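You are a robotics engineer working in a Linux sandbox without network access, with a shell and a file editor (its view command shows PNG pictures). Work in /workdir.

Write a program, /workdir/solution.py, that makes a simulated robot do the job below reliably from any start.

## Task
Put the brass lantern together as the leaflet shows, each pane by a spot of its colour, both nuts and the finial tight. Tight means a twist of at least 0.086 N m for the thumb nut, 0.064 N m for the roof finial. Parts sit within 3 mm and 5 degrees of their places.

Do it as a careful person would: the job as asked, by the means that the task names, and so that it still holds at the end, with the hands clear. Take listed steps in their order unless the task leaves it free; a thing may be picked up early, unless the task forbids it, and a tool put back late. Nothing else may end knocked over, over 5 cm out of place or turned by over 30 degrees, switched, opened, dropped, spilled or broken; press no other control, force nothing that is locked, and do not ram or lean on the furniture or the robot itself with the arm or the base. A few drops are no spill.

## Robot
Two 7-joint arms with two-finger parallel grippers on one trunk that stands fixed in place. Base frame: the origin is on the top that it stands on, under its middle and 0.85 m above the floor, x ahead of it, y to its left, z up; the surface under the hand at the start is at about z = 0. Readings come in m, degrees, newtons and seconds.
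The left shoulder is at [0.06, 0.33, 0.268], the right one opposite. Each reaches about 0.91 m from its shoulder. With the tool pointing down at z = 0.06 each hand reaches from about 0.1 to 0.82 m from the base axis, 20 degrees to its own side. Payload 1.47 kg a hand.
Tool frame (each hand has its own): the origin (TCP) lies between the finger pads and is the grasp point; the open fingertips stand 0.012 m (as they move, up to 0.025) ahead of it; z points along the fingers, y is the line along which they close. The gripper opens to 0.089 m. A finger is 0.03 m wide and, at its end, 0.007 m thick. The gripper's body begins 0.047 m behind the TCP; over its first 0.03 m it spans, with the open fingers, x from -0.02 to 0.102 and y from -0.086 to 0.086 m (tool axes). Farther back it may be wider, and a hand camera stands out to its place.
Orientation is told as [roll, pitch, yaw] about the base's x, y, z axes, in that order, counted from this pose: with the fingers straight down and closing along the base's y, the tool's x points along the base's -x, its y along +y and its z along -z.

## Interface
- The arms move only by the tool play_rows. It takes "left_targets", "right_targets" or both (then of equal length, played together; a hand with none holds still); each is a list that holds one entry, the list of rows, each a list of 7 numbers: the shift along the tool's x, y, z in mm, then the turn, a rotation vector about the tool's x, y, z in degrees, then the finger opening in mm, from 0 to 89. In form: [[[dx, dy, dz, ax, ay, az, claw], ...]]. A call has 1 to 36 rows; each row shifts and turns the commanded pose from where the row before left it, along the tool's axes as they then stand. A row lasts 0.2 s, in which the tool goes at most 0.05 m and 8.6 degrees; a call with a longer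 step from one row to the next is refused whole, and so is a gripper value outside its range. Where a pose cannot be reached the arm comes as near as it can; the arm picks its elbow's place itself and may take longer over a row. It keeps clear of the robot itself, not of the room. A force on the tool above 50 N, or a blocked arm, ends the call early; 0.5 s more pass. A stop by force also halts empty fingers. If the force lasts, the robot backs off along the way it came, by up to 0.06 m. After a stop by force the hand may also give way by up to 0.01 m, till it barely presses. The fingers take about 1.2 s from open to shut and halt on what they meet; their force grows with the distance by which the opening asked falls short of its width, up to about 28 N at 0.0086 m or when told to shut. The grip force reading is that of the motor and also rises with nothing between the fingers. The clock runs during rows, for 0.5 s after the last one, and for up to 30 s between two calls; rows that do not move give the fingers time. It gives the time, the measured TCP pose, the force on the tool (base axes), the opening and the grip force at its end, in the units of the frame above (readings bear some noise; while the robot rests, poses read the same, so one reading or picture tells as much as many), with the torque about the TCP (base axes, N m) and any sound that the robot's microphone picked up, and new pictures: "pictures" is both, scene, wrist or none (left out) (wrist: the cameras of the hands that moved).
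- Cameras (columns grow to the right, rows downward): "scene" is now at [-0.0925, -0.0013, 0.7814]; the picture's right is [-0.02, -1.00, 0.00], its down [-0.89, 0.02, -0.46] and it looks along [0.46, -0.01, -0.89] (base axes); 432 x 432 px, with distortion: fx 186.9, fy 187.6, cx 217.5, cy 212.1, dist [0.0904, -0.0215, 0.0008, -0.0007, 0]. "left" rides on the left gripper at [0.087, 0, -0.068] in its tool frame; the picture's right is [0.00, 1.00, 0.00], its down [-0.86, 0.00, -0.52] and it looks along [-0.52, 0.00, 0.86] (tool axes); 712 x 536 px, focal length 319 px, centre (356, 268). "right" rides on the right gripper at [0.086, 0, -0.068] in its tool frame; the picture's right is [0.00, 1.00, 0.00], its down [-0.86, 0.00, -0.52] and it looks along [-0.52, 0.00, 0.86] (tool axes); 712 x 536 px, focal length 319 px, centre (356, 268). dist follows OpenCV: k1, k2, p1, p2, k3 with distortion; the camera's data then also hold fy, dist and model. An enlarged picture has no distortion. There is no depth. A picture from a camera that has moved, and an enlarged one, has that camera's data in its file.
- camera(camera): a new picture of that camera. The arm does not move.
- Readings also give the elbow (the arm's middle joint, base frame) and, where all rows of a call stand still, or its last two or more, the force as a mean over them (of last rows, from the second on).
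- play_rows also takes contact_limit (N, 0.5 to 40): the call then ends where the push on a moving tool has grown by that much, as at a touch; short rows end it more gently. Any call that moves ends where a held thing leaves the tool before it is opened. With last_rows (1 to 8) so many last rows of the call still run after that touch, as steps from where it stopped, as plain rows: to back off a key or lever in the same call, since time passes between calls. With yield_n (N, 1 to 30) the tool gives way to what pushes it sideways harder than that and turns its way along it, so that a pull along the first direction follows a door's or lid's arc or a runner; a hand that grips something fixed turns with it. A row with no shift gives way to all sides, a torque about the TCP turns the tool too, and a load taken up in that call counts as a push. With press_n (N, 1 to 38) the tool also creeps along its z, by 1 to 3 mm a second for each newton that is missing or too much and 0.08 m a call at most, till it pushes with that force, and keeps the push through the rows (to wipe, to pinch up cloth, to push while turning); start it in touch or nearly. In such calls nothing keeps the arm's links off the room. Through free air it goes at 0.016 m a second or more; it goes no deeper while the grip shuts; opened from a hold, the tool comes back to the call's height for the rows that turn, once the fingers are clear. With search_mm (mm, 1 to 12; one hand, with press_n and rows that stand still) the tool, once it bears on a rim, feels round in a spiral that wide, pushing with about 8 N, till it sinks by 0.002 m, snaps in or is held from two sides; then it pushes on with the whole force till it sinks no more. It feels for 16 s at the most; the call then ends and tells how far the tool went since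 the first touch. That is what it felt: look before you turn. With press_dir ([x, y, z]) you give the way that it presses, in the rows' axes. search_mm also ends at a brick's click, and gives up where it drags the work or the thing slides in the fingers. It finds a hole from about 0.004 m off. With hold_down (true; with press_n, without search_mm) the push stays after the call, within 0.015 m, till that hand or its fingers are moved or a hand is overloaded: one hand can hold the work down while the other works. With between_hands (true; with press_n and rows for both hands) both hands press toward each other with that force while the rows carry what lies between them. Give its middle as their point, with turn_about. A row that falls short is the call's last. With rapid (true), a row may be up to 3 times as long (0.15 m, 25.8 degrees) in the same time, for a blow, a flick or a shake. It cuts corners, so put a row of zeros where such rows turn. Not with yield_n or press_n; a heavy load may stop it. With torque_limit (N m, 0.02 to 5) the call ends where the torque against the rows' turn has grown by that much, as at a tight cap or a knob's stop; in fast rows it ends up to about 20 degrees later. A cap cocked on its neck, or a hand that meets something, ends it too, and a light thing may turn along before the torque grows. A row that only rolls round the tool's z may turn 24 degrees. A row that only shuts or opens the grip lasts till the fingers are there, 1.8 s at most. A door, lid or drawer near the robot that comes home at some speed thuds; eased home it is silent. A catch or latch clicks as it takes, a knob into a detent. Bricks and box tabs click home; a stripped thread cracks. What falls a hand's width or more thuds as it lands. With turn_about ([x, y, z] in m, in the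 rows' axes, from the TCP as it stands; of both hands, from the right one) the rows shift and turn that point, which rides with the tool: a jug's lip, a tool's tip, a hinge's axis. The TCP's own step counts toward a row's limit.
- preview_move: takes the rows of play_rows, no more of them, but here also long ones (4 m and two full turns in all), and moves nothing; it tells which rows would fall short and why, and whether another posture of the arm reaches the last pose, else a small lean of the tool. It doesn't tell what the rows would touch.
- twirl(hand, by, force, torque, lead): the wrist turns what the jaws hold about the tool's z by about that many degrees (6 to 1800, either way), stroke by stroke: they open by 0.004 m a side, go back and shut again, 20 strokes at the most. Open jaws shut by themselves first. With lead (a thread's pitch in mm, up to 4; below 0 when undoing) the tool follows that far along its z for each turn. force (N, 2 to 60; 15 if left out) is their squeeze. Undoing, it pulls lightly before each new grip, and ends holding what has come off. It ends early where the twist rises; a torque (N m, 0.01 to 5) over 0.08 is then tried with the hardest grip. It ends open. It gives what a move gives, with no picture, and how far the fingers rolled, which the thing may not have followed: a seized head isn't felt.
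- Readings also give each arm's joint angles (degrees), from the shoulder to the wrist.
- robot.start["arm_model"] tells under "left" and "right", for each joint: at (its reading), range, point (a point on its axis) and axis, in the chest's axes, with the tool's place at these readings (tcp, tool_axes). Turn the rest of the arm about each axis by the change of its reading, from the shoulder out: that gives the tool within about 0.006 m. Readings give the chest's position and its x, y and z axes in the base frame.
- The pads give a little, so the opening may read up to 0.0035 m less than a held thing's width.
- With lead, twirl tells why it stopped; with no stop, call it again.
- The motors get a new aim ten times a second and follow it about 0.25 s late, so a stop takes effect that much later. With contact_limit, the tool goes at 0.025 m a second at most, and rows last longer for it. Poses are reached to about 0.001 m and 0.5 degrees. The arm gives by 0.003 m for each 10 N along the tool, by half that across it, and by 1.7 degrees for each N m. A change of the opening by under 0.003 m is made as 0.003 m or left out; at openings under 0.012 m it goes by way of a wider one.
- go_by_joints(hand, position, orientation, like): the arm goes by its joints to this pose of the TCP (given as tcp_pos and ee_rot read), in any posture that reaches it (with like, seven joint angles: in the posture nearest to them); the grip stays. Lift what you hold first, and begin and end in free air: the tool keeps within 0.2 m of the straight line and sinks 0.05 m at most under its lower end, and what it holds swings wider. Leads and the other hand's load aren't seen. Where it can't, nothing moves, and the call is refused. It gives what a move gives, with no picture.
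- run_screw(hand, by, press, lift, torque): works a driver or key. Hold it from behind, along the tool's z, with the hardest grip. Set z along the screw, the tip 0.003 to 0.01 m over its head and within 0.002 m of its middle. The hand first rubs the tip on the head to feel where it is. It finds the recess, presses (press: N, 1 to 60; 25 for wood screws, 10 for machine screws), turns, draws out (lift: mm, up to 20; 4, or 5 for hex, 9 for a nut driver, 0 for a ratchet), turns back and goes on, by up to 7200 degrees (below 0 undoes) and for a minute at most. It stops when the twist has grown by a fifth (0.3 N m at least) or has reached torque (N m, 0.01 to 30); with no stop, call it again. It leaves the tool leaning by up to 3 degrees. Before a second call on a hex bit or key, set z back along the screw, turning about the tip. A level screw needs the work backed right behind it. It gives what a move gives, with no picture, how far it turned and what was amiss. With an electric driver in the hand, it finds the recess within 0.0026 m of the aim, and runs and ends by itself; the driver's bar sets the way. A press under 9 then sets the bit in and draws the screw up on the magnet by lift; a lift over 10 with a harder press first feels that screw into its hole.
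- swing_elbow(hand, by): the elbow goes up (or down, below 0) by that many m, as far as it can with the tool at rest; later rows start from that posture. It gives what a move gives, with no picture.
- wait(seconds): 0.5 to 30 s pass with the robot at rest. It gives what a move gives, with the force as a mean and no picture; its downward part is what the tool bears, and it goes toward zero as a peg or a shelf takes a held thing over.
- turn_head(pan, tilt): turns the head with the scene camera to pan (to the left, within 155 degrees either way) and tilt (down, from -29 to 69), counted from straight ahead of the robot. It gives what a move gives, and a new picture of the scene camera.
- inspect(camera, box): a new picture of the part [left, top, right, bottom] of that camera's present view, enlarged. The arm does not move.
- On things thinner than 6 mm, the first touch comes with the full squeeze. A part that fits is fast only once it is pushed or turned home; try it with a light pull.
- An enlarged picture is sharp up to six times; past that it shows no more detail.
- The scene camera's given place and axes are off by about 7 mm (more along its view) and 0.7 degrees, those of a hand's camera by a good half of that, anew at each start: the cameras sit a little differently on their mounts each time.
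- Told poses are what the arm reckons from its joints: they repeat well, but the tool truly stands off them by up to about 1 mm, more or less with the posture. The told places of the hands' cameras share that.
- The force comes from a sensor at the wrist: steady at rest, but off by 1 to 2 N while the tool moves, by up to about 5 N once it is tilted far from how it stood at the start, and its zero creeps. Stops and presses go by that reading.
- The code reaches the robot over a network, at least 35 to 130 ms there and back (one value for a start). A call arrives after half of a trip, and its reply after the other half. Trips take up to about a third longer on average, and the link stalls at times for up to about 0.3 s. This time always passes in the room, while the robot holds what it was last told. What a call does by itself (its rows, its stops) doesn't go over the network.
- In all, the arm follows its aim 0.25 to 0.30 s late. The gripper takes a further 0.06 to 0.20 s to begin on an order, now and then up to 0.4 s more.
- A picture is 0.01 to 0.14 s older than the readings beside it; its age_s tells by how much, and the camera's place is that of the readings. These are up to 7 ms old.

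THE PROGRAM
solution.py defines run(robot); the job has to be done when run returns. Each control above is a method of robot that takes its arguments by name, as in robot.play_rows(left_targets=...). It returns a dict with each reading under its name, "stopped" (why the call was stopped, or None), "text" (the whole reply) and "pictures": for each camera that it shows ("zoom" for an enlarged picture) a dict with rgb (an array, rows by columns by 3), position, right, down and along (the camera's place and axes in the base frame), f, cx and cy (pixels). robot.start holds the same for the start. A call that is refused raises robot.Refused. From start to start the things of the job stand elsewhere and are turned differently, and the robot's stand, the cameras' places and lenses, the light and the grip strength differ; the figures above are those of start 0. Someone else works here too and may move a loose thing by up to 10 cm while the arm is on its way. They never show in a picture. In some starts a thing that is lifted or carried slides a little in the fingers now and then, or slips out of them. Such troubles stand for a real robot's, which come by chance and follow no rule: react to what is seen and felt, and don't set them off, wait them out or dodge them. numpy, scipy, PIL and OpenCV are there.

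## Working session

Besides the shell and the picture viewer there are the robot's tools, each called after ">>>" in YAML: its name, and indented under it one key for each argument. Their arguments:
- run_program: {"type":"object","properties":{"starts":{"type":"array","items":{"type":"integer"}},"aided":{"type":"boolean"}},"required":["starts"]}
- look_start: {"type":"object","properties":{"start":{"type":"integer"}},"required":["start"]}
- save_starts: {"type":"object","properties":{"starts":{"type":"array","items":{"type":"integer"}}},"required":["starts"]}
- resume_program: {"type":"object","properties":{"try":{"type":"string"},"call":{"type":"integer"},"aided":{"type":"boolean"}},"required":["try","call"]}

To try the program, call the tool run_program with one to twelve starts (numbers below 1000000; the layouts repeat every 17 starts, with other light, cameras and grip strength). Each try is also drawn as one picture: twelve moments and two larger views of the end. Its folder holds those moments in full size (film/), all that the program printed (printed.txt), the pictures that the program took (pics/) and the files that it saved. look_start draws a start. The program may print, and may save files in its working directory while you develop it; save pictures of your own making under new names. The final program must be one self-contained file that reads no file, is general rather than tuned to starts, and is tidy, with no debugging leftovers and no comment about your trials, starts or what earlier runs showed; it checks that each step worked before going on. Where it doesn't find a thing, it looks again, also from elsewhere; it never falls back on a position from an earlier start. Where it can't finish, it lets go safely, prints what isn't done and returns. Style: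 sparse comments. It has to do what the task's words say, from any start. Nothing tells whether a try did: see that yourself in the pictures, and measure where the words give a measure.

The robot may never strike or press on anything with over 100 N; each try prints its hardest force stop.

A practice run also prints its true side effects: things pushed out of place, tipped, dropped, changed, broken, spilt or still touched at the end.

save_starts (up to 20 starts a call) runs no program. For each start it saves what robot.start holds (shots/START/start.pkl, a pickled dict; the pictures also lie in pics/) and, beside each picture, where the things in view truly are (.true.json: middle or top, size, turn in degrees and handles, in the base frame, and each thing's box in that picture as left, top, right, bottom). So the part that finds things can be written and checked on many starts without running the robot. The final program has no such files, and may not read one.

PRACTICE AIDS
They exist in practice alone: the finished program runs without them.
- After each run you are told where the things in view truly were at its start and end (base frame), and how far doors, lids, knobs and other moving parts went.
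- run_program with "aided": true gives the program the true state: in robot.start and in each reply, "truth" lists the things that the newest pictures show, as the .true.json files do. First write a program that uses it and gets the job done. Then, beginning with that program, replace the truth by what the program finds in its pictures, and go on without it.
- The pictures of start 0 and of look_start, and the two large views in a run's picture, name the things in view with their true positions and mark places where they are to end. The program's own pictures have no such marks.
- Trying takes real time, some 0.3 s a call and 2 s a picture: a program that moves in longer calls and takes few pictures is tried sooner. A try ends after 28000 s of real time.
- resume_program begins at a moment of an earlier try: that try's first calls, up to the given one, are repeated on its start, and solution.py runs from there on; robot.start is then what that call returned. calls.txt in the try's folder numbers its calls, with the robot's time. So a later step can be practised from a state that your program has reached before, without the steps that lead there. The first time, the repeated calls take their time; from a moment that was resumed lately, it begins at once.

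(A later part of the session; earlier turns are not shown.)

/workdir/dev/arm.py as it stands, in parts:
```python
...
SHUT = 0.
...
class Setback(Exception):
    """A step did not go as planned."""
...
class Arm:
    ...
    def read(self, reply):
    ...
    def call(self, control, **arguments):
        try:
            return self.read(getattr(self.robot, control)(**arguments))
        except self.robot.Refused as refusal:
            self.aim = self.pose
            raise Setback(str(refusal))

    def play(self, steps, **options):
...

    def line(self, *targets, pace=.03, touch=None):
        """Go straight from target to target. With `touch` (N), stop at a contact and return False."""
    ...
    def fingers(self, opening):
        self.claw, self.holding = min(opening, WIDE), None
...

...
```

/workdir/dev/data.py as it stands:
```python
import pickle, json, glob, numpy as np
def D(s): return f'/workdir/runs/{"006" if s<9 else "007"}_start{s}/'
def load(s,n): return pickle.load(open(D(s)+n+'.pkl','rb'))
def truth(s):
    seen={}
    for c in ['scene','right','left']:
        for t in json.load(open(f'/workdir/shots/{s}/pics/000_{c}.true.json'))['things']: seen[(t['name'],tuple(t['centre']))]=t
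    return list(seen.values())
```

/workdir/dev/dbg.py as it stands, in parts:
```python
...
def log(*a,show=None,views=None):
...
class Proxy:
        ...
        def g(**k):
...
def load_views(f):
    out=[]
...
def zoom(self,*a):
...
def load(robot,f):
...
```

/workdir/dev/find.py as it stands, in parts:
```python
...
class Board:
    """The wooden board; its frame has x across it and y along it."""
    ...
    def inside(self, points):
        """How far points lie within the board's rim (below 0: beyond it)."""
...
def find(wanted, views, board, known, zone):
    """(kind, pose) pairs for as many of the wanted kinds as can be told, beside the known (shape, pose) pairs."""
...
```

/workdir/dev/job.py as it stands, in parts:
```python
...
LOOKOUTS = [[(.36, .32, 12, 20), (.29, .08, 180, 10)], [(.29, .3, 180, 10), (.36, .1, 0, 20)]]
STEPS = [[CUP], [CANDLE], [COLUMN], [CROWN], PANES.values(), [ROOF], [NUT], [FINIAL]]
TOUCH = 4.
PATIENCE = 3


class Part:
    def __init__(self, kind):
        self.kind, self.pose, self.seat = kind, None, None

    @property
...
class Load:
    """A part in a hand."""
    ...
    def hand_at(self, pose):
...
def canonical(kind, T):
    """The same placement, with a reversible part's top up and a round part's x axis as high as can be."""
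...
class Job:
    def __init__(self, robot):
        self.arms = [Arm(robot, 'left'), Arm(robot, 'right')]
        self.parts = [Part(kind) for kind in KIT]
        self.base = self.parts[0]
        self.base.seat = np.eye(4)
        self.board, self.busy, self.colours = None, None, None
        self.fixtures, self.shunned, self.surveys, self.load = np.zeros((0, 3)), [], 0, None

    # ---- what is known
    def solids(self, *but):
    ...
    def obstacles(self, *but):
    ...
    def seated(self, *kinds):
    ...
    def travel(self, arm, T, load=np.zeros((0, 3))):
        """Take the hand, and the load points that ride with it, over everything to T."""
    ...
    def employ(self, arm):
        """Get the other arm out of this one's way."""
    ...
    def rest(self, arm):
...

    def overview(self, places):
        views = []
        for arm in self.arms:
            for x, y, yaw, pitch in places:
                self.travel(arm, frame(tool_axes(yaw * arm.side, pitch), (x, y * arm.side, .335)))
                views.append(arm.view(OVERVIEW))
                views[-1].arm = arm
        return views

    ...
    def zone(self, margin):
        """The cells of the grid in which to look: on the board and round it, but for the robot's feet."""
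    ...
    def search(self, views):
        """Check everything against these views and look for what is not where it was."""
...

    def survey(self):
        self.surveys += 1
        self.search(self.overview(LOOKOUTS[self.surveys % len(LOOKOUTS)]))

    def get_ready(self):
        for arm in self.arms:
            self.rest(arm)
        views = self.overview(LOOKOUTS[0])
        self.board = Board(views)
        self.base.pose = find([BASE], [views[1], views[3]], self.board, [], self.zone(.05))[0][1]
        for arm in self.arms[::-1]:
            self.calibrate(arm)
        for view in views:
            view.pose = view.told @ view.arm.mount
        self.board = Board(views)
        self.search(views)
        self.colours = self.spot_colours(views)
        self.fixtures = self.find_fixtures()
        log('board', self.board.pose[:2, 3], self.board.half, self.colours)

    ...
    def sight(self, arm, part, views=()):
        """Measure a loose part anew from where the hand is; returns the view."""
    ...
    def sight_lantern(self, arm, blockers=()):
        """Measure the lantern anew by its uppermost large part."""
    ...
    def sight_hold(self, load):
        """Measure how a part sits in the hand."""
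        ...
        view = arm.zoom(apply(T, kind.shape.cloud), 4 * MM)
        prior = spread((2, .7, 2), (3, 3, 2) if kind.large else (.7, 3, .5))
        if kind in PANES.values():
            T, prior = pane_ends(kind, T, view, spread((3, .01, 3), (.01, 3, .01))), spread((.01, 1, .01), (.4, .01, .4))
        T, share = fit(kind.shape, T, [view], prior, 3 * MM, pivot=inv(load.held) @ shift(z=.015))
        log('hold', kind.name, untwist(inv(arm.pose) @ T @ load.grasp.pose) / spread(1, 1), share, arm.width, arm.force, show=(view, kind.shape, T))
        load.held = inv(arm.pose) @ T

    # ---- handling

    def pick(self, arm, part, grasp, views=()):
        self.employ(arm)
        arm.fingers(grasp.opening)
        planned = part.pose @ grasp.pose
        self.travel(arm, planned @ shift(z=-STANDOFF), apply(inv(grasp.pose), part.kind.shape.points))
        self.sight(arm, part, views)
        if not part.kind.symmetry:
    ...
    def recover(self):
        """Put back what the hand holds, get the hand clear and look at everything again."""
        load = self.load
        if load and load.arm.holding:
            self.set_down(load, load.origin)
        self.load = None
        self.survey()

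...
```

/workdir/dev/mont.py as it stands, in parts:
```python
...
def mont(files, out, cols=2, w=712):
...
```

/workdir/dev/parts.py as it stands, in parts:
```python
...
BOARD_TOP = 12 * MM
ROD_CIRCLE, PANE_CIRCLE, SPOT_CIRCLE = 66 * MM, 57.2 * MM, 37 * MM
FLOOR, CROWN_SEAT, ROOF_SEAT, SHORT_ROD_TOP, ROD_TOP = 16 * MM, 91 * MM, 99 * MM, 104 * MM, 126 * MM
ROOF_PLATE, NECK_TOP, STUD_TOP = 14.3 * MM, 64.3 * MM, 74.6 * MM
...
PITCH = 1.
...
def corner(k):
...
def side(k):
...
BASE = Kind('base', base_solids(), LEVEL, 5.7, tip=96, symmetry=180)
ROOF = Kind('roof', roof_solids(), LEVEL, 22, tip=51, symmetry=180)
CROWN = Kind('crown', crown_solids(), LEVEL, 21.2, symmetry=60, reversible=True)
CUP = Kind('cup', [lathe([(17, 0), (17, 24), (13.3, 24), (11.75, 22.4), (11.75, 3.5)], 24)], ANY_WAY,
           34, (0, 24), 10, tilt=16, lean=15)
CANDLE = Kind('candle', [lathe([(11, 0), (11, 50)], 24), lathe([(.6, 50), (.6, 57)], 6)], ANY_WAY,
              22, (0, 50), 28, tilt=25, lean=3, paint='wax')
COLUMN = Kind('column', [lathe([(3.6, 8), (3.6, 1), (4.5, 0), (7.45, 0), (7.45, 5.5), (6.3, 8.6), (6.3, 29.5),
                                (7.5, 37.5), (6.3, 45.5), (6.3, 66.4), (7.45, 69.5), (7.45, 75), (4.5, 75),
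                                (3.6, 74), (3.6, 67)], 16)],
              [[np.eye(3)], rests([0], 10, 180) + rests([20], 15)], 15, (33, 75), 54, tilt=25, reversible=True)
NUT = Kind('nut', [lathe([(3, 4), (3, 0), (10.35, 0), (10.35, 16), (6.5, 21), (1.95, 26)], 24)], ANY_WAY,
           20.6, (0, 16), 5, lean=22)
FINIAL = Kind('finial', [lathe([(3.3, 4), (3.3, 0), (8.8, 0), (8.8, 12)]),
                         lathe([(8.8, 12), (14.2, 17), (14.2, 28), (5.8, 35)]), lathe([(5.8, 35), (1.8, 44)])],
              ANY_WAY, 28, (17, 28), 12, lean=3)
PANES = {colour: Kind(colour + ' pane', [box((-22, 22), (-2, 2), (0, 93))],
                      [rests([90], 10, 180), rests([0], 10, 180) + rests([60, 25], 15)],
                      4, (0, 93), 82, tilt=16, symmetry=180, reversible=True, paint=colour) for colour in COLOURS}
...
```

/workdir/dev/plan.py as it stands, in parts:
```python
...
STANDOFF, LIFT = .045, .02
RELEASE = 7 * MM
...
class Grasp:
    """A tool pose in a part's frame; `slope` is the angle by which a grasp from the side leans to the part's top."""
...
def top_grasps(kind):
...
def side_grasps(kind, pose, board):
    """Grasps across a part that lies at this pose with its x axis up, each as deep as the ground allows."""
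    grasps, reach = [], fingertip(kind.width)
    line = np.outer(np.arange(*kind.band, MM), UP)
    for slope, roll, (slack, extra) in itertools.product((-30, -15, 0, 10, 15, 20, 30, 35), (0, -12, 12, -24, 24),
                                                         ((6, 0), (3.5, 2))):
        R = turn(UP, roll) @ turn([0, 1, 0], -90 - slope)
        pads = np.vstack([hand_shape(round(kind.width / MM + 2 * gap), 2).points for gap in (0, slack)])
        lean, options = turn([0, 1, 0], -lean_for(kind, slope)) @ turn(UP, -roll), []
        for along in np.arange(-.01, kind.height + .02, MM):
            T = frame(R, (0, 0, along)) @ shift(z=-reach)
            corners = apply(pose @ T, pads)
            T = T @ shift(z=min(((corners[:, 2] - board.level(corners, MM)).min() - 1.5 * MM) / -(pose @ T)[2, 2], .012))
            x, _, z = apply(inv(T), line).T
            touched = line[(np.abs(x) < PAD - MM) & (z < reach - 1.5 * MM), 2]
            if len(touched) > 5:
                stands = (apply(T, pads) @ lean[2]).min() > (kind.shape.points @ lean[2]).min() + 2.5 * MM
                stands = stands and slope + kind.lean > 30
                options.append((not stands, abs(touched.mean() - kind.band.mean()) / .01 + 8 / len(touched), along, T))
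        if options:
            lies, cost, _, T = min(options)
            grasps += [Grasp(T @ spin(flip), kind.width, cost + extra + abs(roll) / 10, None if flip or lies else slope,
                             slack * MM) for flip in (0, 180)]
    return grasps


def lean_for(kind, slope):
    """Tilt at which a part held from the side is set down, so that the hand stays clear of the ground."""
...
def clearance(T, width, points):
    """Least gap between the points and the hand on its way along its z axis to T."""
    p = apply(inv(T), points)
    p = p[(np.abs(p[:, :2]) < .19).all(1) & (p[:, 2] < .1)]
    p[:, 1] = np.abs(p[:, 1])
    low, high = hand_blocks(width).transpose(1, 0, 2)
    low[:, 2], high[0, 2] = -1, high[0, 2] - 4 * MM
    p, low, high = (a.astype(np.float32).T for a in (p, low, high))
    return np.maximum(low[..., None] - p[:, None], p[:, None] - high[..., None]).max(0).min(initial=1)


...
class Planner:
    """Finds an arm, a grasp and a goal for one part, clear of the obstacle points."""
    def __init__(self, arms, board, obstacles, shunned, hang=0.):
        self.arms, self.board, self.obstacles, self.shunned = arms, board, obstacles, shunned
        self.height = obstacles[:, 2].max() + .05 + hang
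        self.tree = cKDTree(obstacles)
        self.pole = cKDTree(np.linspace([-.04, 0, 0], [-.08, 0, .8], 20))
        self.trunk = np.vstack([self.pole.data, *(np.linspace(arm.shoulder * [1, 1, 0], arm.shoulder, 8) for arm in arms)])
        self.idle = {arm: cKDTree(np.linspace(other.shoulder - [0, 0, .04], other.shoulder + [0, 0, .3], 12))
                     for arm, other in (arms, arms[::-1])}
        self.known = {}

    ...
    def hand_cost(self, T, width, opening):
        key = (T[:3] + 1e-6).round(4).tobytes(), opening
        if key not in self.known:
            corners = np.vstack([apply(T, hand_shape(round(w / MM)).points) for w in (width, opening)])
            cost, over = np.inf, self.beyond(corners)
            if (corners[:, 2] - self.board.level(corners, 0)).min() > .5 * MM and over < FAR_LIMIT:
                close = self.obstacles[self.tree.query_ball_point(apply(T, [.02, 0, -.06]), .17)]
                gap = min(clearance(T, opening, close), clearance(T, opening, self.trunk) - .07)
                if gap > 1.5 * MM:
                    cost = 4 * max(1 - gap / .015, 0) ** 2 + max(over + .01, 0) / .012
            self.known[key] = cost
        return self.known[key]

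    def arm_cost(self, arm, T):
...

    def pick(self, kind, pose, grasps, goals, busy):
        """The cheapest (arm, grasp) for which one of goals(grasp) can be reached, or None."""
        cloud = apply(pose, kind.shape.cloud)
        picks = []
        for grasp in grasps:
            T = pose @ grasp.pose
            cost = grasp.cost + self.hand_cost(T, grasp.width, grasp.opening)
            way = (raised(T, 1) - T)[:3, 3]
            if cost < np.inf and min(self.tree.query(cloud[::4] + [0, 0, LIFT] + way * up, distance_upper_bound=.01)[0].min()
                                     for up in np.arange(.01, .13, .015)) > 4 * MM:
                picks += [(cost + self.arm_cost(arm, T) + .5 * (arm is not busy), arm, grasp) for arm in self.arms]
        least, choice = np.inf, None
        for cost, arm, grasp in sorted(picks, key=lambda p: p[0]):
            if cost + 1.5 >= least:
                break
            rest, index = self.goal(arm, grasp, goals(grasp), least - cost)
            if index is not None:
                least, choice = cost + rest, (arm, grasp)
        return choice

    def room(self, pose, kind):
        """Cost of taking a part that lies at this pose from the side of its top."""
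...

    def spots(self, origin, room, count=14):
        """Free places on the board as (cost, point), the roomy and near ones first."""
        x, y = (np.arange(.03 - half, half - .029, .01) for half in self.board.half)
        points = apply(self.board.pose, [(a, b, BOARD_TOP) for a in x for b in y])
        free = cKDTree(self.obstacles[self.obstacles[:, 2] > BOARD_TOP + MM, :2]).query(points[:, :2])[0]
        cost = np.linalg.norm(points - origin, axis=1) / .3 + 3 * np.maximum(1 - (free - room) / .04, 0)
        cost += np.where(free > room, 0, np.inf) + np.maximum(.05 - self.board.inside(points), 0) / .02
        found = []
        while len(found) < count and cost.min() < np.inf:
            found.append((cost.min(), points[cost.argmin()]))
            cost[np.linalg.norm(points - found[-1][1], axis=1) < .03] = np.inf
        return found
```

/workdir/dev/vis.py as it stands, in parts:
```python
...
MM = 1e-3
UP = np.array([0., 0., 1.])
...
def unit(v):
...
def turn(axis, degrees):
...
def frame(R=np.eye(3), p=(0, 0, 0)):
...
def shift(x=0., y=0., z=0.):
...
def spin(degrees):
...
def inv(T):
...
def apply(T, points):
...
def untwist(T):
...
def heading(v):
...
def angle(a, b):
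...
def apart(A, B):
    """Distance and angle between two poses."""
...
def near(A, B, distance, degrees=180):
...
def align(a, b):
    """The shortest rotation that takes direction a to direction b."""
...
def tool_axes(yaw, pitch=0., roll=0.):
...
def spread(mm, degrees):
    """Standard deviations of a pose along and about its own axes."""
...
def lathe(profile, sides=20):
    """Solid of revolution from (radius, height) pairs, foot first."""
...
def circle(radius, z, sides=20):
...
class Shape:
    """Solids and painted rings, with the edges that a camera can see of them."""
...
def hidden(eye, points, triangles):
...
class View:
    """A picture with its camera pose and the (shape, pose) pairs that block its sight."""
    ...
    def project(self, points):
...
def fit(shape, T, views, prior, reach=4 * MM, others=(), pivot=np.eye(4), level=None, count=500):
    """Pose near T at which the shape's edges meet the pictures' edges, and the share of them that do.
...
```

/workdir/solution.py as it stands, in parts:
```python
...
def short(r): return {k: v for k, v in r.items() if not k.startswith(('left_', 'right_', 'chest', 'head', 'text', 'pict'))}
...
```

```bash
cd /workdir/dev; cat > t_dbg.py <<'E'
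from dbg import *
from job import *
from mont import mont
import data
ims=[]
for s,n in ((1,'right_wide'),(1,'right_s1'),(14,'right_s1'),(0,'right_s1')):
    v=View(data.load(s,n)); im=v.rgb.copy()
    for r,z in ((63,0),(50,60),(50,150)):
        for x,y in v.project(circle(r,z,60)[0]+[.06,-.33,0]): cv2.circle(im,(int(x),int(y)),1,(0,255,255),-1)
    ims.append(im)
for v in load_views('../runs/013_start1/views0112.pkl')[2:4]:
    im=v.rgb.copy()
    for r,z in ((63,0),(50,60),(50,150)):
        for x,y in v.project(circle(r,z,60)[0]+[.06,-.33,0]): cv2.circle(im,(int(x),int(y)),1,(0,255,255),-1)
    ims.append(im)
mont(ims,'/workdir/pics/a.png',3,640)
E
python t_dbg.py
```

```text
(no output)
```

View /workdir/pics/a.png

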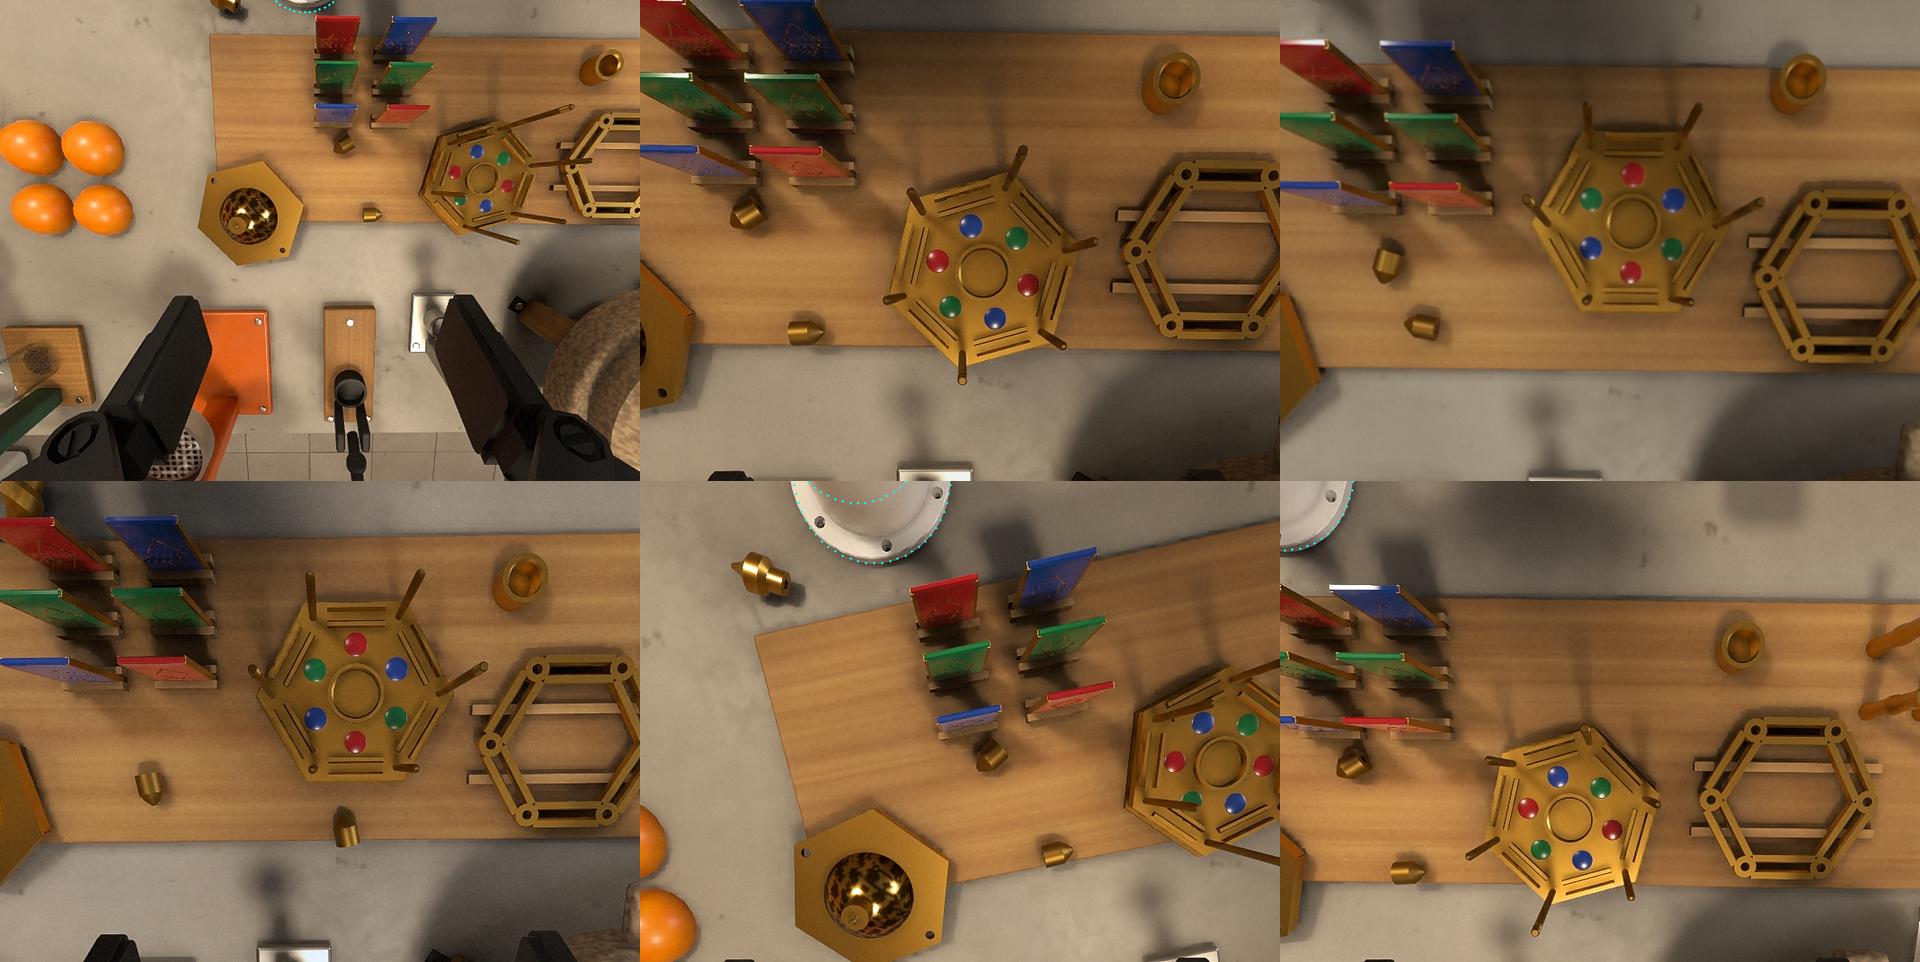

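```bash
cd /workdir/dev; mkdir -p old; mv vis_old.txt old/; cp job.py old/job3.txt; cp plan.py old/plan3.txt; python - <<'E'
s=open('plan.py').read()
s=s.replace("""        if options:
            lies, cost, _, T = min(options)
            grasps += [Grasp(T @ spin(flip), kind.width, cost + extra + abs(roll) / 10, None if flip or lies else slope,
                             slack * MM) for flip in (0, 180)]
    return grasps
""","""        for lies, cost, _, T in [min(options), options[0], options[-1]] if options else []:
            grasps += [Grasp(T @ spin(flip), kind.width, cost + extra + abs(roll) / 10, None if flip or lies else slope,
                             slack * MM) for flip in (0, 180)]
    return grasps
""")
s=s.replace("""    return np.maximum(low[..., None] - p[:, None], p[:, None] - high[..., None]).max(0).min(initial=1)
""","""    gaps = np.maximum(low[..., None] - p[:, None], p[:, None] - high[..., None]).clip(0)
    return np.sqrt((gaps ** 2).sum(0).min(initial=1))
""")
s=s.replace("clearance(T, opening, self.trunk) - .07)","clearance(T, opening, self.trunk) - .06)")
s=s.replace("np.linspace(arm.shoulder * [1, 1, 0], arm.shoulder, 8)","np.linspace(arm.shoulder * [1, 1, 0], arm.shoulder, 14)")
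s=s.replace('''    def pick(self, kind, pose, grasps, goals, busy):
        """The cheapest (arm, grasp) for which one of goals(grasp) can be reached, or None."""
        cloud = apply(pose, kind.shape.cloud)
        picks = []
        for grasp in grasps:
            T = pose @ grasp.pose
''','''    def pick(self, part, grasps, goals, busy):
        """The cheapest (arm, grasp, index of one of goals(grasp)), or None."""
        cloud, picks = part.cloud, []
        for grasp in grasps:
            T = part.pose @ grasp.pose
''')
s=s.replace("least, choice = cost + rest, (arm, grasp)","least, choice = cost + rest, (arm, grasp, index)")
s=s.replace("def spots(self, origin, room, count=14):","def spots(self, origin, reserved, room=.035, count=14):")
s=s.replace("""        free = cKDTree(self.obstacles[self.obstacles[:, 2] > BOARD_TOP + MM, :2]).query(points[:, :2])[0]
""","""        taken = np.vstack([self.obstacles[self.obstacles[:, 2] > BOARD_TOP + MM], *reserved])
        free = cKDTree(taken[:, :2]).query(points[:, :2])[0]
""")
open('plan.py','w').write(s)

s=open('parts.py').read()
s=s.replace("20.6, (0, 16), 5, lean=22)","20.6, (0, 16), 6, lean=22)")
s=s.replace("ANY_WAY, 28, (17, 28), 12, lean=3)","ANY_WAY, 28, (17, 28), 12, lean=6)")
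s=s.replace("RACK = ","STUD = Shape(lathe([(2.85, -10), (2.85, -1.3), (2, 0)], 16))\nRACK = ")
s=s.replace("KIT = [","TORQUES = {NUT: .15, FINIAL: .12}\nKIT = [")
open('parts.py','w').write(s)

s=open('job.py').read()
i=s.index('    # ---- handling')
s=s[:i]+'''    def sight_stud(self, load, top):
        """The pose at the tip of a threaded rod, measured past the part in the hand."""
        arm = load.arm
        view = arm.zoom(apply(top, STUD.points))
        T, share = fit(STUD, top, [view], spread((2, 2, .3), .01), 3 * MM, [(load.part.kind.shape, arm.pose @ load.held)])
        log('stud', (T - top)[:3, 3] / MM, share, show=(view, STUD, T))
        return T if share > .3 else top

    # ---- handling

    def reach(self, arm, part, grasp, views=()):
        """Bring the open fingers round a part."""
        self.employ(arm)
        arm.fingers(grasp.opening)
        planned = part.pose @ grasp.pose
        self.travel(arm, planned @ shift(z=-STANDOFF), apply(inv(grasp.pose), part.kind.shape.points))
        self.sight(arm, part, views)
        if not part.kind.symmetry:
            part.pose = part.pose @ spin(heading((inv(part.pose) @ planned)[:3, 1]) - heading(grasp.pose[:3, 1]))
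        T = part.pose @ grasp.pose
        if not near(T, planned, .015, 15):
            raise Setback(f'the {part.kind.name} lies otherwise than it seemed')
        arm.line(T @ shift(z=5 * MM - STANDOFF), pace=.01)
        if not arm.line(T, pace=.004, touch=TOUCH) and not near(arm.pose, T, 3 * MM):
            self.shunned.append((arm, T))
            raise Setback(f'the hand met something above the {part.kind.name}')

    def pick(self, arm, part, grasp, views=()):
        self.reach(arm, part, grasp, views)
        arm.fingers(SHUT)
        log('grip', part.kind.name, arm.width, untwist(inv(part.pose @ grasp.pose) @ arm.pose) / spread(1, 1))
        if not max(grasp.width - 5 * MM, .4 * MM) < arm.width < grasp.width + 2.5 * MM:
            self.let_go(arm, max(arm.width, grasp.width))
            raise Setback(f'the fingers missed the {part.kind.name}')
        self.load = Load(arm, part, grasp)
        arm.holding = grasp.width
        if part is not self.base:
            part.pose = None
        arm.line(shift(z=LIFT) @ arm.aim, pace=.008)
        return self.load

    def carry(self, load, goal):
        if load.part is self.base:
            load.arm.line(load.hand_at(goal), pace=.01)
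        else:
            self.travel(load.arm, load.hand_at(goal), apply(load.held, load.part.kind.shape.points))

    def let_go(self, arm, width):
        self.load = None
        arm.fingers(width + RELEASE)
        arm.line(arm.aim @ shift(z=-STANDOFF), pace=.01)

    def lower(self, load, goal, entry):
        """Come down onto the goal from `entry` above it; returns by how much the part stopped short."""
        arm, T = load.arm, load.hand_at(goal)
        arm.line(shift(z=entry + 8 * MM) @ T, shift(z=entry + 4 * MM) @ T, pace=.006)
        free = arm.line(shift(z=-4 * MM) @ T, pace=.003, touch=TOUCH)
        log('lowered', free, untwist(inv(T) @ arm.pose) / spread(1, 1))
        return arm.pose[2, 3] - T[2, 3]

    def set_down(self, load, goal):
        part = load.part
        self.carry(load, shift(z=LIFT if part is self.base else .035) @ goal)
        self.sight_hold(load)
        if self.lower(load, goal, .016 if part.kind in PANES.values() else 4 * MM) > 5 * MM:
            raise Setback(f'there is no room for the {part.kind.name}')
        if .8 < goal[2, 2] < .999 and part.kind.lean:
            goal = self.board.rest(part.kind, align(goal[:3, 2], UP) @ goal[:3, :3], goal[:2, 3])
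        part.pose = canonical(part.kind, goal)
        self.let_go(load.arm, load.grasp.width)

    def aim(self, load, seat, entry):
        """Bring a part over its seat and measure both."""
        arm, kind = load.arm, load.part.kind
        above = shift(z=entry + HOVER) @ self.base.pose @ seat
        if kind is ROOF:
            aside = shift(*load.hand_at(above)[:3, 0] * -.1) @ above
            self.carry(load, shift(z=.1) @ aside)
            self.sight_lantern(arm, [(ROOF.shape, arm.pose @ load.held)])
            arm.line(load.hand_at(aside), load.hand_at(above), pace=.015)
            self.sight_hold(load)
        else:
            self.carry(load, shift(*(above - self.base.pose)[:2, 3] * .5 * (kind in PANES.values())) @ above)
            self.sight_hold(load)
            arm.line(load.hand_at(above), pace=.01)
            self.sight_lantern(arm, [(kind.shape, arm.pose @ load.held)] * (kind in TORQUES))

    def insert(self, load, seat, entry):
        arm, part = load.arm, load.part
        for x, y in ((0, 0), (0, 0), (1, 0), (-1, 0), (0, 1), (0, -1)):
            self.aim(load, seat, entry)
            if self.lower(load, self.base.pose @ seat @ shift(x * MM, y * MM), entry) < 3 * MM:
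                part.pose, part.seat = self.base.pose @ seat, seat
                return self.let_go(arm, load.grasp.width)
            arm.line(load.hand_at(shift(z=entry + HOVER) @ self.base.pose @ seat), pace=.008)
        raise Setback(f'the {part.kind.name} does not go in')

    def screw_on(self, load, seat, entry):
        """Feel a nut onto its rod, take it again squarely and tighten it."""
        arm, part = load.arm, load.part
        for _ in range(3):
            self.aim(load, seat, entry)
            top = self.sight_stud(load, self.base.pose @ seat @ shift(z=entry))
            goal = shift(z=-LEAD_IN) @ top
            if self.lower(load, goal, LEAD_IN) > LEAD_IN / 2:
                reply = arm.play([np.zeros(6)] * 5, press_n=6, search_mm=4)
                log('search', untwist(inv(load.hand_at(goal)) @ arm.pose) / spread(1, 1), reply['stopped'], reply.get(f'the {arm.name} tool went since the first touch'))
            if (arm.pose @ load.held)[2, 3] - goal[2, 3] < LEAD_IN / 2:
                part.pose, part.seat, self.load = frame(goal[:3, :3], (arm.pose @ load.held)[:3, 3]), seat, None
                arm.fingers(load.grasp.opening)
                arm.line(part.pose @ load.grasp.pose, pace=.002)
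                return self.tighten(arm, part)
            arm.line(load.hand_at(shift(z=HOVER) @ top), pace=.008)
        raise Setback(f'the {part.kind.name} does not go onto its thread')

    def tighten(self, arm, part):
        """Twirl the nut between the open fingers till it is tight, and see that it is down on its seat."""
        kind = part.kind
        for _ in range(4):
            reply = arm.call('twirl', hand=arm.name, by=900, force=15, torque=TORQUES[kind], lead=PITCH)
            log('twirl', arm.pose[:3, 3], arm.width, {k: v for k, v in reply.items() if not k.startswith(('left', 'right', 'chest', 'head', 'text', 'pict'))})
            if reply['stopped']:
                break
        part.pose = frame(part.pose[:3, :3], np.r_[arm.pose[:2, 3], (self.base.pose @ part.seat)[2, 3]])
        self.let_go(arm, kind.width + 4 * MM)
        view = arm.zoom(part.cloud)
        T, share = fit(kind.shape, part.pose, [view], spread((.7, .7, 4), .5), 5 * MM)
        log('tight', (T - part.pose)[:3, 3] / MM, share, show=(view, kind.shape, T))
        if 'torque asked' not in (reply['stopped'] or '') or share < .3 or T[2, 3] - part.pose[2, 3] > 3 * MM:
            raise Setback(f'the {kind.name} is not tight')
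        part.tight = True

    # ---- deciding

    def seats(self, kind):
        """The free seats for a kind in the base's frame, each with the height above it at which it is entered."""
        if kind is COLUMN:
            seats = [(corner(k) @ shift(z=FLOOR), (ROD_TOP if k % 3 == 0 else SHORT_ROD_TOP) - FLOOR) for k in range(6)]
        elif kind is NUT:
            seats = [(corner(k) @ shift(z=ROOF_SEAT + ROOF_PLATE), ROD_TOP - ROOF_SEAT - ROOF_PLATE) for k in (0, 3)]
        elif kind in PANES.values():
            seats = [(side(k) @ shift(PANE_CIRCLE, 0, FLOOR) @ spin(90), ROOF_SEAT - FLOOR)
                     for k in range(6) if self.colours[k] == kind.paint]
        else:
            z, top = {CUP: (FLOOR, FLOOR + 6 * MM), CANDLE: (FLOOR + 3.5 * MM, FLOOR + CUP.height),
                      CROWN: (CROWN_SEAT, ROD_TOP), ROOF: (ROOF_SEAT, ROD_TOP),
                      FINIAL: (ROOF_SEAT + NECK_TOP, ROOF_SEAT + STUD_TOP)}[kind]
            seats = [(shift(z=z), top - z)]
        return [(T, entry) for T, entry in seats if all(apart(T, p.seat)[0] > .01 for p in self.seated(kind))]

    def planner(self, *without):
        return Planner(self.arms, self.board, self.obstacles(*without), self.shunned, without[0].kind.tip if without else 0)

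    def examine(self, part):
        """Two close views from above of a part that does not stand upright."""
        if part.pose[2, 2] > .98:
            return []
        middle, planner = apply(part.pose, part.kind.middle), self.planner()
        screens = np.vstack([apply(T, shape.triangles) for shape, T in self.solids(part)
                             if shape is BASE.shape or near(T, part.pose, .2)])
        options = []
        for arm, yaw, (pitch, aside) in itertools.product(self.arms, range(0, 360, 30), ((0, 0), (0, .05), (-15, .02))):
            R = tool_axes(yaw, pitch)
            T = frame(R, np.r_[middle[:2], planner.height] + aside * unit(R[:, 0] * [1, 1, 0]))
            eye = (T @ arm.camera)[:3, 3]
            cost = planner.hand_cost(T, arm.width, arm.width) + planner.arm_cost(arm, T) + (arm is not self.busy)
            options.append((cost + 10 * (hidden(eye, part.cloud[::5], screens).mean() + aside), arm, T, eye - middle))
        views, rays = [], []
        for _ in range(2):
            _, arm, T, ray = min(options, key=lambda o: o[0] + sum(max(35 - angle(o[3], r), 0) / 5 for r in rays))
            self.travel(arm, T)
            views.append(self.sight(arm, part, views))
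            rays.append(ray)
        part.pose = canonical(part.kind, part.pose)
        return views

    def advance(self, part):
        """Bring a part to its seat, or else into a better position for that."""
        kind, views = part.kind, self.examine(part)
        if part.seat is None:
            seats = [(T @ spin(a), entry) for T, entry in self.seats(kind) for a in range(0, 360, kind.symmetry or 15)]
        else:
            seats = [(inv(self.base.pose) @ part.pose, 0)]
        goals = [(0, self.base.pose @ T) for T, _ in seats]
        choice = part.pose[2, 2] > .7 and self.planner(part).pick(part, top_grasps(kind), lambda _: goals, self.busy)
        if not choice:
            return self.reposition(part, views)
        arm, grasp, index = choice
        log('plan seat', kind.name, arm.name, heading(-(part.pose @ grasp.pose)[:3, 0]), heading(-(goals[index][1] @ grasp.pose)[:3, 0]), 'tilt', angle(grasp.pose[:3, 2], -UP))
        if part.seat is None:
            (self.screw_on if kind in TORQUES else self.insert)(self.pick(arm, part, grasp, views), *seats[index])
        else:
            self.reach(arm, part, grasp)
            self.tighten(arm, part)

    def reposition(self, part, views, reserved=()):
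        """Stand a part in a free place away from the reserved points, or else lay it where it can be stood up."""
        kind, planner = part.kind, self.planner(part)
        spots = planner.spots(part.pose[:3, 3], reserved)

        def standing(grasp):
            R = np.eye(3) if grasp.slope is None else turn(grasp.pose[:3, 1], -lean_for(kind, grasp.slope))
            return [(cost, shift(*(point - [0, 0, (kind.shape.points @ R[2]).min()])) @ spin(a) @ frame(R))
                    for cost, point in spots for a in range(0, 360, 20)]

        @functools.cache
        def lying():
            return [(cost + planner.room(T, kind), T) for cost, point in spots for a in range(0, 360, 30)
                    for T in [self.board.rest(kind, turn(UP, a) @ turn([0, 1, 0], -90), point[:2])]]

        if kind.symmetry or part.seat is not None:
            ways = []
        elif part.pose[2, 2] > .7:
            ways = [(top_grasps(kind), standing)]
        else:
            grasps = side_grasps(kind, part.pose, self.board)
            ways = [([g for g in grasps if g.slope is not None], standing), (grasps, lambda _: lying())]
        for grasps, goals in ways:
            if choice := planner.pick(part, grasps, goals, self.busy):
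                arm, grasp, index = choice
                log('plan move', kind.name, arm.name, grasp.slope, (part.pose @ grasp.pose)[:3, 2], goals(grasp)[index][1][:3, 3], goals(grasp)[index][1][:3, 2])
                return self.set_down(self.pick(arm, part, grasp, views), goals(grasp)[index][1])
        part.refusals += 1
        raise Setback(f'there is no way to take the {kind.name}')

    def settle_base(self):
        """Move the base, or a part in its way, so that it comes to stand flat in the middle of the board."""
        base, R = self.base, align(self.base.pose[:3, 2], UP) @ self.base.pose[:3, :3]
        movable = [p for p in self.parts if p.pose is not None and not p.kind.symmetry]
        fixed = self.obstacles(base, *movable)
        fixed, sites = cKDTree(fixed[fixed[:, 2] > BOARD_TOP + MM, :2]), []
        along = apply(inv(self.board.pose), base.pose[:3, 3])[1]
        for x, y in itertools.product((-.02, 0, .02), np.arange(-.15, .15, .005)):
            goal = frame(R, apply(self.board.pose, (x, along + y, BOARD_TOP)))
            swept = np.vstack([circle(r, 0, 36)[0] + point for r in (30, 60, 81)
                               for point in np.linspace(base.pose[:3, 3], goal[:3, 3], 8)[2:]])
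            gap, tree = fixed.query(apply(goal, BASE.shape.cloud)[:, :2])[0].min(), cKDTree(swept[:, :2])
            blockers = [p for p in movable if tree.query(p.cloud[:, :2])[0].min() < .012]
            cost = len(blockers) + 3 * max(1 - gap / .04, 0) + abs(y) / .1 + abs(x) / .04
            cost += 20 * (gap < .008) + 10 * (fixed.query(swept[:, :2])[0].min() < 2 * MM)
            sites.append((cost, goal, swept, blockers))
        _, goal, swept, blockers = min(sites, key=lambda site: site[0])
        if blockers:
            return self.reposition(blockers[0], self.examine(blockers[0]), [swept])
        choice = self.planner(base).pick(base, top_grasps(BASE), lambda _: [(0, goal)], self.busy)
        if not choice:
            base.refusals += 1
            raise Setback('there is no way to take the base')
        log('plan base', choice[0].name, goal[:3, 3])
        self.set_down(self.pick(choice[0], base, choice[1]), goal)
        self.sight_lantern(choice[0])

    def base_unsteady(self):
        pose = self.base.pose
        return len(self.seated()) == 1 and self.base.refusals < 2 and (
            self.board.inside(pose[:3, 3]) < .075 or angle(pose[:3, 2], UP) > 2.5)

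    def unfinished(self):
        """The parts still to be fitted, in the leaflet's order."""
        def rank(part):
            remote = min(np.linalg.norm((part.pose[:3, 3] - arm.shoulder)[:2]) for arm in self.arms) \\
                if part.pose is not None else 0
            return part.seat is None, part.refusals, -remote
        return [part for step in STEPS for part in sorted((p for p in self.parts if p.kind in step), key=rank)
                if part.seat is None or part.kind in TORQUES and not part.tight]

    def put_back(self):
        load = self.load
        if load and load.arm.holding:
            self.set_down(load, load.origin)
        self.load = None

    def assemble(self):
        setbacks, shaken = 0, False
        while self.unfinished() and setbacks < PATIENCE:
            try:
                part = self.unfinished()[0]
                if self.colours is None:
                    self.get_ready()
                elif shaken:
                    self.put_back()
                    self.survey()
                elif self.base_unsteady():
                    self.settle_base()
                elif part.pose is None:
                    raise Setback(f'the {part.kind.name} is nowhere to be seen')
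                else:
                    self.advance(part)
                shaken = False
                log('SAVE')
            except Setback as trouble:
                print(f'setback: {trouble}')
                setbacks, shaken = setbacks + 1, True

    def withdraw(self):
        """Put down what is still held and take the hands away."""
        for step in (self.put_back, *(functools.partial(self.rest, arm) for arm in self.arms if arm is self.busy)):
            try:
                step()
            except Setback as trouble:
                print(f'setback: {trouble}')


def run(robot):
    job = Job(robot)
    job.assemble()
    job.withdraw()
    left = [part.kind.name for part in job.unfinished()]
    print('not done: ' + ', '.join(left) if left else 'the lantern is together')
'''
s=s.replace("""        self.kind, self.pose, self.seat = kind, None, None
""","""        self.kind, self.pose, self.seat, self.tight, self.refusals = kind, None, None, False, 0
""")
s=s.replace("TOUCH = 4.\n","TOUCH = 4.\nHOVER, LEAD_IN = .015, 6 * MM\n")
s=s.replace("""        views = self.overview(LOOKOUTS[0])
        self.board = Board(views)
        self.base.pose = find([BASE], [views[1], views[3]], self.board, [], self.zone(.05))[0][1]
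""","""        views = self.overview()
        self.board = Board(views)
        found = find([BASE], views[1::2], self.board, [], self.zone(.08))
        if not found:
            raise Setback('the base is nowhere to be seen')
        self.base.pose = found[0][1]
""")
s=s.replace("""    def overview(self, places):
        views = []
""","""    def overview(self):
        views, places = [], next(self.lookouts)
""")
s=s.replace("""    def survey(self):
        self.surveys += 1
        self.search(self.overview(LOOKOUTS[self.surveys % len(LOOKOUTS)]))

""","")
s=s.replace("self.survey()","self.search(self.overview())")
s=s.replace("""        self.fixtures, self.shunned, self.surveys, self.load = np.zeros((0, 3)), [], 0, None
""","""        self.fixtures, self.shunned, self.load = np.zeros((0, 3)), [], None
        self.lookouts = itertools.cycle(LOOKOUTS)
""")
open('job.py','w').write(s)
E
cat > t_plan.py <<'E'
from dbg import *
import job as J
from job import *
class Fake:
    Refused=Exception; start=None
OUT=[]
def lg(*a,**k):
    if a[0]=='plan seat':
        if VERB or a[-1]>1 or a[1] in('nut','finial'): OUT.append('%s:%s%s'%(a[1],a[2][0],'/%.0f'%a[-1] if a[-1]>1 else ''))
    elif a[0]=='plan move': OUT.append('MOVE(%s %s %s z%.2f->%.0f,%.0f %s)'%(a[1],a[2][0],a[3],a[4][2],*a[5][:2]*1e3,'up' if a[6][2]>.7 else 'lie'))
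    elif a[0]=='plan base': OUT.append('BASE(%s %.0f,%.0f)'%(a[1][0],*a[2][:2]*1e3))
builtins.log=lg; VERB=0
def pick(self,arm,part,grasp,views=()): self.busy=arm; return Load(arm,part,grasp)
def insert(self,load,seat,entry): p=load.part; p.seat=seat; p.pose=self.base.pose@seat; p.tight=True
def set_down(self,load,goal):
    part=load.part
    if .8 < goal[2, 2] < .999 and part.kind.lean: goal = self.board.rest(part.kind, align(goal[:3, 2], UP) @ goal[:3, :3], goal[:2, 3])
    part.pose = canonical(part.kind, goal)
Job.pick=pick; Job.insert=Job.screw_on=insert; Job.set_down=set_down; Job.examine=lambda s,p:[]; Job.sight_lantern=Job.search=Job.overview=lambda *a:None
J.PATIENCE=4
for f in sys.argv[1:]:
    job=load(Fake(),'states/state%04d.pkl'%int(f) if f.isdigit() else f); OUT.clear(); t=time.process_time()
    job.parts=[p for p in job.parts if p.pose is not None]
    job.assemble(); print(f,'%.0fs'%(time.process_time()-t),' '.join(OUT),[p.kind.name for p in job.unfinished()] or '',flush=True)
E
export OMP_NUM_THREADS=1; (timeout 560 python t_plan.py 0 1 2 3 4 5 6 7 8 > /tmp/o1 2>&1 & timeout 560 python t_plan.py 9 10 11 12 13 14 15 16 > /tmp/o2 2>&1; wait); cat /tmp/o1 /tmp/o2
```

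```text
0 77s column:r/10 column:l/16 column:l/25 column:l/25 column:l/25 red pane:l/10 MOVE(nut r None z-0.94->209,173 lie) MOVE(nut r 10 z-0.99->323,-290 up) nut:r MOVE(nut r 15 z-0.97->220,169 up) nut:r MOVE(finial r 30 z-0.81->323,-290 up) finial:r 
setback: there is no way to take the red pane
setback: there is no way to take the red pane
setback: there is no way to take the red pane
setback: there is no way to take the red pane
1 42s BASE(r 283,-91) candle:r/10 column:r/10 column:r/16 green pane:r/16 blue pane:r/16 ['red pane', 'roof', 'nut', 'nut']
setback: there is no way to take the nut
setback: there is no way to take the nut
setback: there is no way to take the nut
setback: there is no way to take the nut
2 75s column:r/10 column:l/16 column:l/25 column:l/25 column:l/25 red pane:l/10 MOVE(nut r 10 z-0.99->322,-299 up) MOVE(nut r 10 z-0.97->232,-299 up) nut:r ['nut', 'finial']
setback: there is no way to take the cup
setback: there is no way to take the cup
setback: there is no way to take the cup
setback: there is no way to take the cup
3 9s  ['cup', 'candle', 'column', 'column', 'column', 'column', 'column', 'column', 'crown', 'red pane', 'green pane', 'blue pane', 'blue pane', 'green pane', 'red pane', 'roof', 'nut', 'nut', 'finial']
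setback: there is no way to take the cup
setback: there is no way to take the cup
setback: there is no way to take the cup
setback: there is no way to take the cup
4 2s  ['cup', 'candle', 'column', 'column', 'column', 'column', 'column', 'column', 'crown', 'red pane', 'green pane', 'blue pane', 'blue pane', 'green pane', 'red pane', 'roof', 'nut', 'nut', 'finial']
setback: there is no way to take the nut
setback: there is no way to take the nut
setback: there is no way to take the nut
setback: there is no way to take the nut
5 45s column:r/10 column:l/16 column:l/25 column:l/25 column:l/25 red pane:l/10 ['nut', 'nut', 'finial']
6 47s MOVE(candle l 35 z-0.83->335,339 up) column:r/10 column:l/16 column:l/25 column:l/25 column:l/25 red pane:l/10 MOVE(nut r 15 z-0.98->355,-281 up) MOVE(nut l 15 z-0.97->365,-161 up) nut:r nut:r MOVE(finial r None z-0.91->254,-281 lie) MOVE(finial r 35 z-0.82->315,-291 up) finial:r 
7 62s MOVE(cup r None z-1.00->198,135 up) BASE(r 289,15) column:l/16 column:l/16 column:l/16 column:l/25 column:l/25 column:l/25 red pane:l/10 MOVE(nut r 15 z-0.98->350,-284 up) MOVE(nut r 15 z-0.98->359,-184 up) nut:r nut:r MOVE(finial r None z-0.88->330,-272 lie) MOVE(finial r 30 z-0.87->340,-274 up) finial:r 
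8 58s BASE(l 293,5) column:r/10 column:l/16 column:l/25 column:l/25 column:l/25 red pane:l/10 MOVE(nut r None z-1.00->212,142 lie) MOVE(nut r 10 z-0.97->333,-282 up) nut:r MOVE(nut r 10 z-0.98->203,118 up) nut:r MOVE(finial r None z-0.84->303,-280 lie) MOVE(finial r 35 z-0.82->313,-292 up) finial:r 
9 64s MOVE(nut l None z-1.00->345,326 lie) BASE(l 293,9) MOVE(cup r 20 z-0.96->272,-290 up) candle:r/10 column:r/10 column:l/16 column:l/25 column:l/25 column:l/25 red pane:l/10 MOVE(nut l 10 z-0.99->363,-141 up) nut:r MOVE(nut l 15 z-0.97->335,339 up) nut:l MOVE(finial r 30 z-0.85->332,-291 up) finial:r 
10 53s MOVE(nut l 15 z-0.99->344,338 up) BASE(l 293,10) candle:r/10 column:r/10 column:l/16 column:l/25 column:l/25 column:l/25 red pane:l/10 MOVE(nut r None z-0.99->324,-305 lie) nut:l MOVE(nut r 15 z-0.97->325,-302 up) nut:r MOVE(finial r 30 z-0.85->325,-292 up) finial:r 
setback: there is no way to take the nut
setback: there is no way to take the nut
setback: there is no way to take the nut
setback: there is no way to take the nut
11 71s MOVE(cup r None z-1.00->223,121 up) BASE(r 293,6) column:r/10 column:l/16 column:l/25 column:l/25 column:l/25 red pane:l/10 MOVE(nut r None z-0.95->333,-266 lie) MOVE(nut r 10 z-0.99->243,-299 up) MOVE(nut r 15 z-0.97->333,-299 up) nut:r ['nut', 'finial']
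12 42s MOVE(cup l None z-1.00->202,27 up) BASE(l 291,-91) column:r/10 column:r/16 green pane:r/10 blue pane:r/10 red pane:r/16 MOVE(nut r None z-0.96->210,41 lie) MOVE(nut r 15 z-0.97->222,47 up) nut:r MOVE(nut r 10 z-0.97->322,-393 up) nut:r MOVE(finial r 35 z-0.80->322,-393 up) finial:r 
13 62s BASE(r 292,-89) MOVE(candle l 35 z-0.83->343,240 up) column:r/10 column:r/16 green pane:r/10 blue pane:r/10 red pane:r/16 MOVE(nut r 10 z-0.99->353,-390 up) MOVE(nut r 10 z-1.00->363,-260 up) nut:r nut:r MOVE(finial r None z-0.86->333,-368 lie) MOVE(finial r 30 z-0.87->313,-390 up) finial:r 
14 51s candle:l/10 column:r/10 column:r/16 blue pane:r/10 red pane:r/16 MOVE(nut r 10 z-0.99->355,-401 up) nut:r MOVE(nut r 10 z-0.99->335,-381 up) nut:r MOVE(finial r None z-0.85->324,-413 lie) MOVE(finial r 35 z-0.82->325,-401 up) finial:r 
setback: there is no way to take the finial
setback: there is no way to take the finial
setback: there is no way to take the finial
setback: there is no way to take the finial
15 71s MOVE(cup r None z-0.99->204,202 up) candle:l/10 column:l/16 column:l/16 column:l/16 column:l/25 column:l/25 column:l/25 MOVE(nut l 20 z-0.95->363,-168 up) nut:r MOVE(nut r None z-0.97->293,-261 lie) MOVE(nut r 15 z-0.97->323,-248 up) nut:r MOVE(finial l 30 z-0.83->223,-248 up) ['finial']
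16 50s BASE(r 291,-71) column:r/16 column:r/25 blue pane:l/10 red pane:r/16 MOVE(nut r None z-0.98->209,62 lie) MOVE(nut r 10 z-0.99->354,-381 up) MOVE(nut r 15 z-0.97->221,68 up) nut:r nut:r MOVE(finial r None z-0.87->334,-359 lie) MOVE(finial r 30 z-0.87->333,-361 up) finial:r 
```

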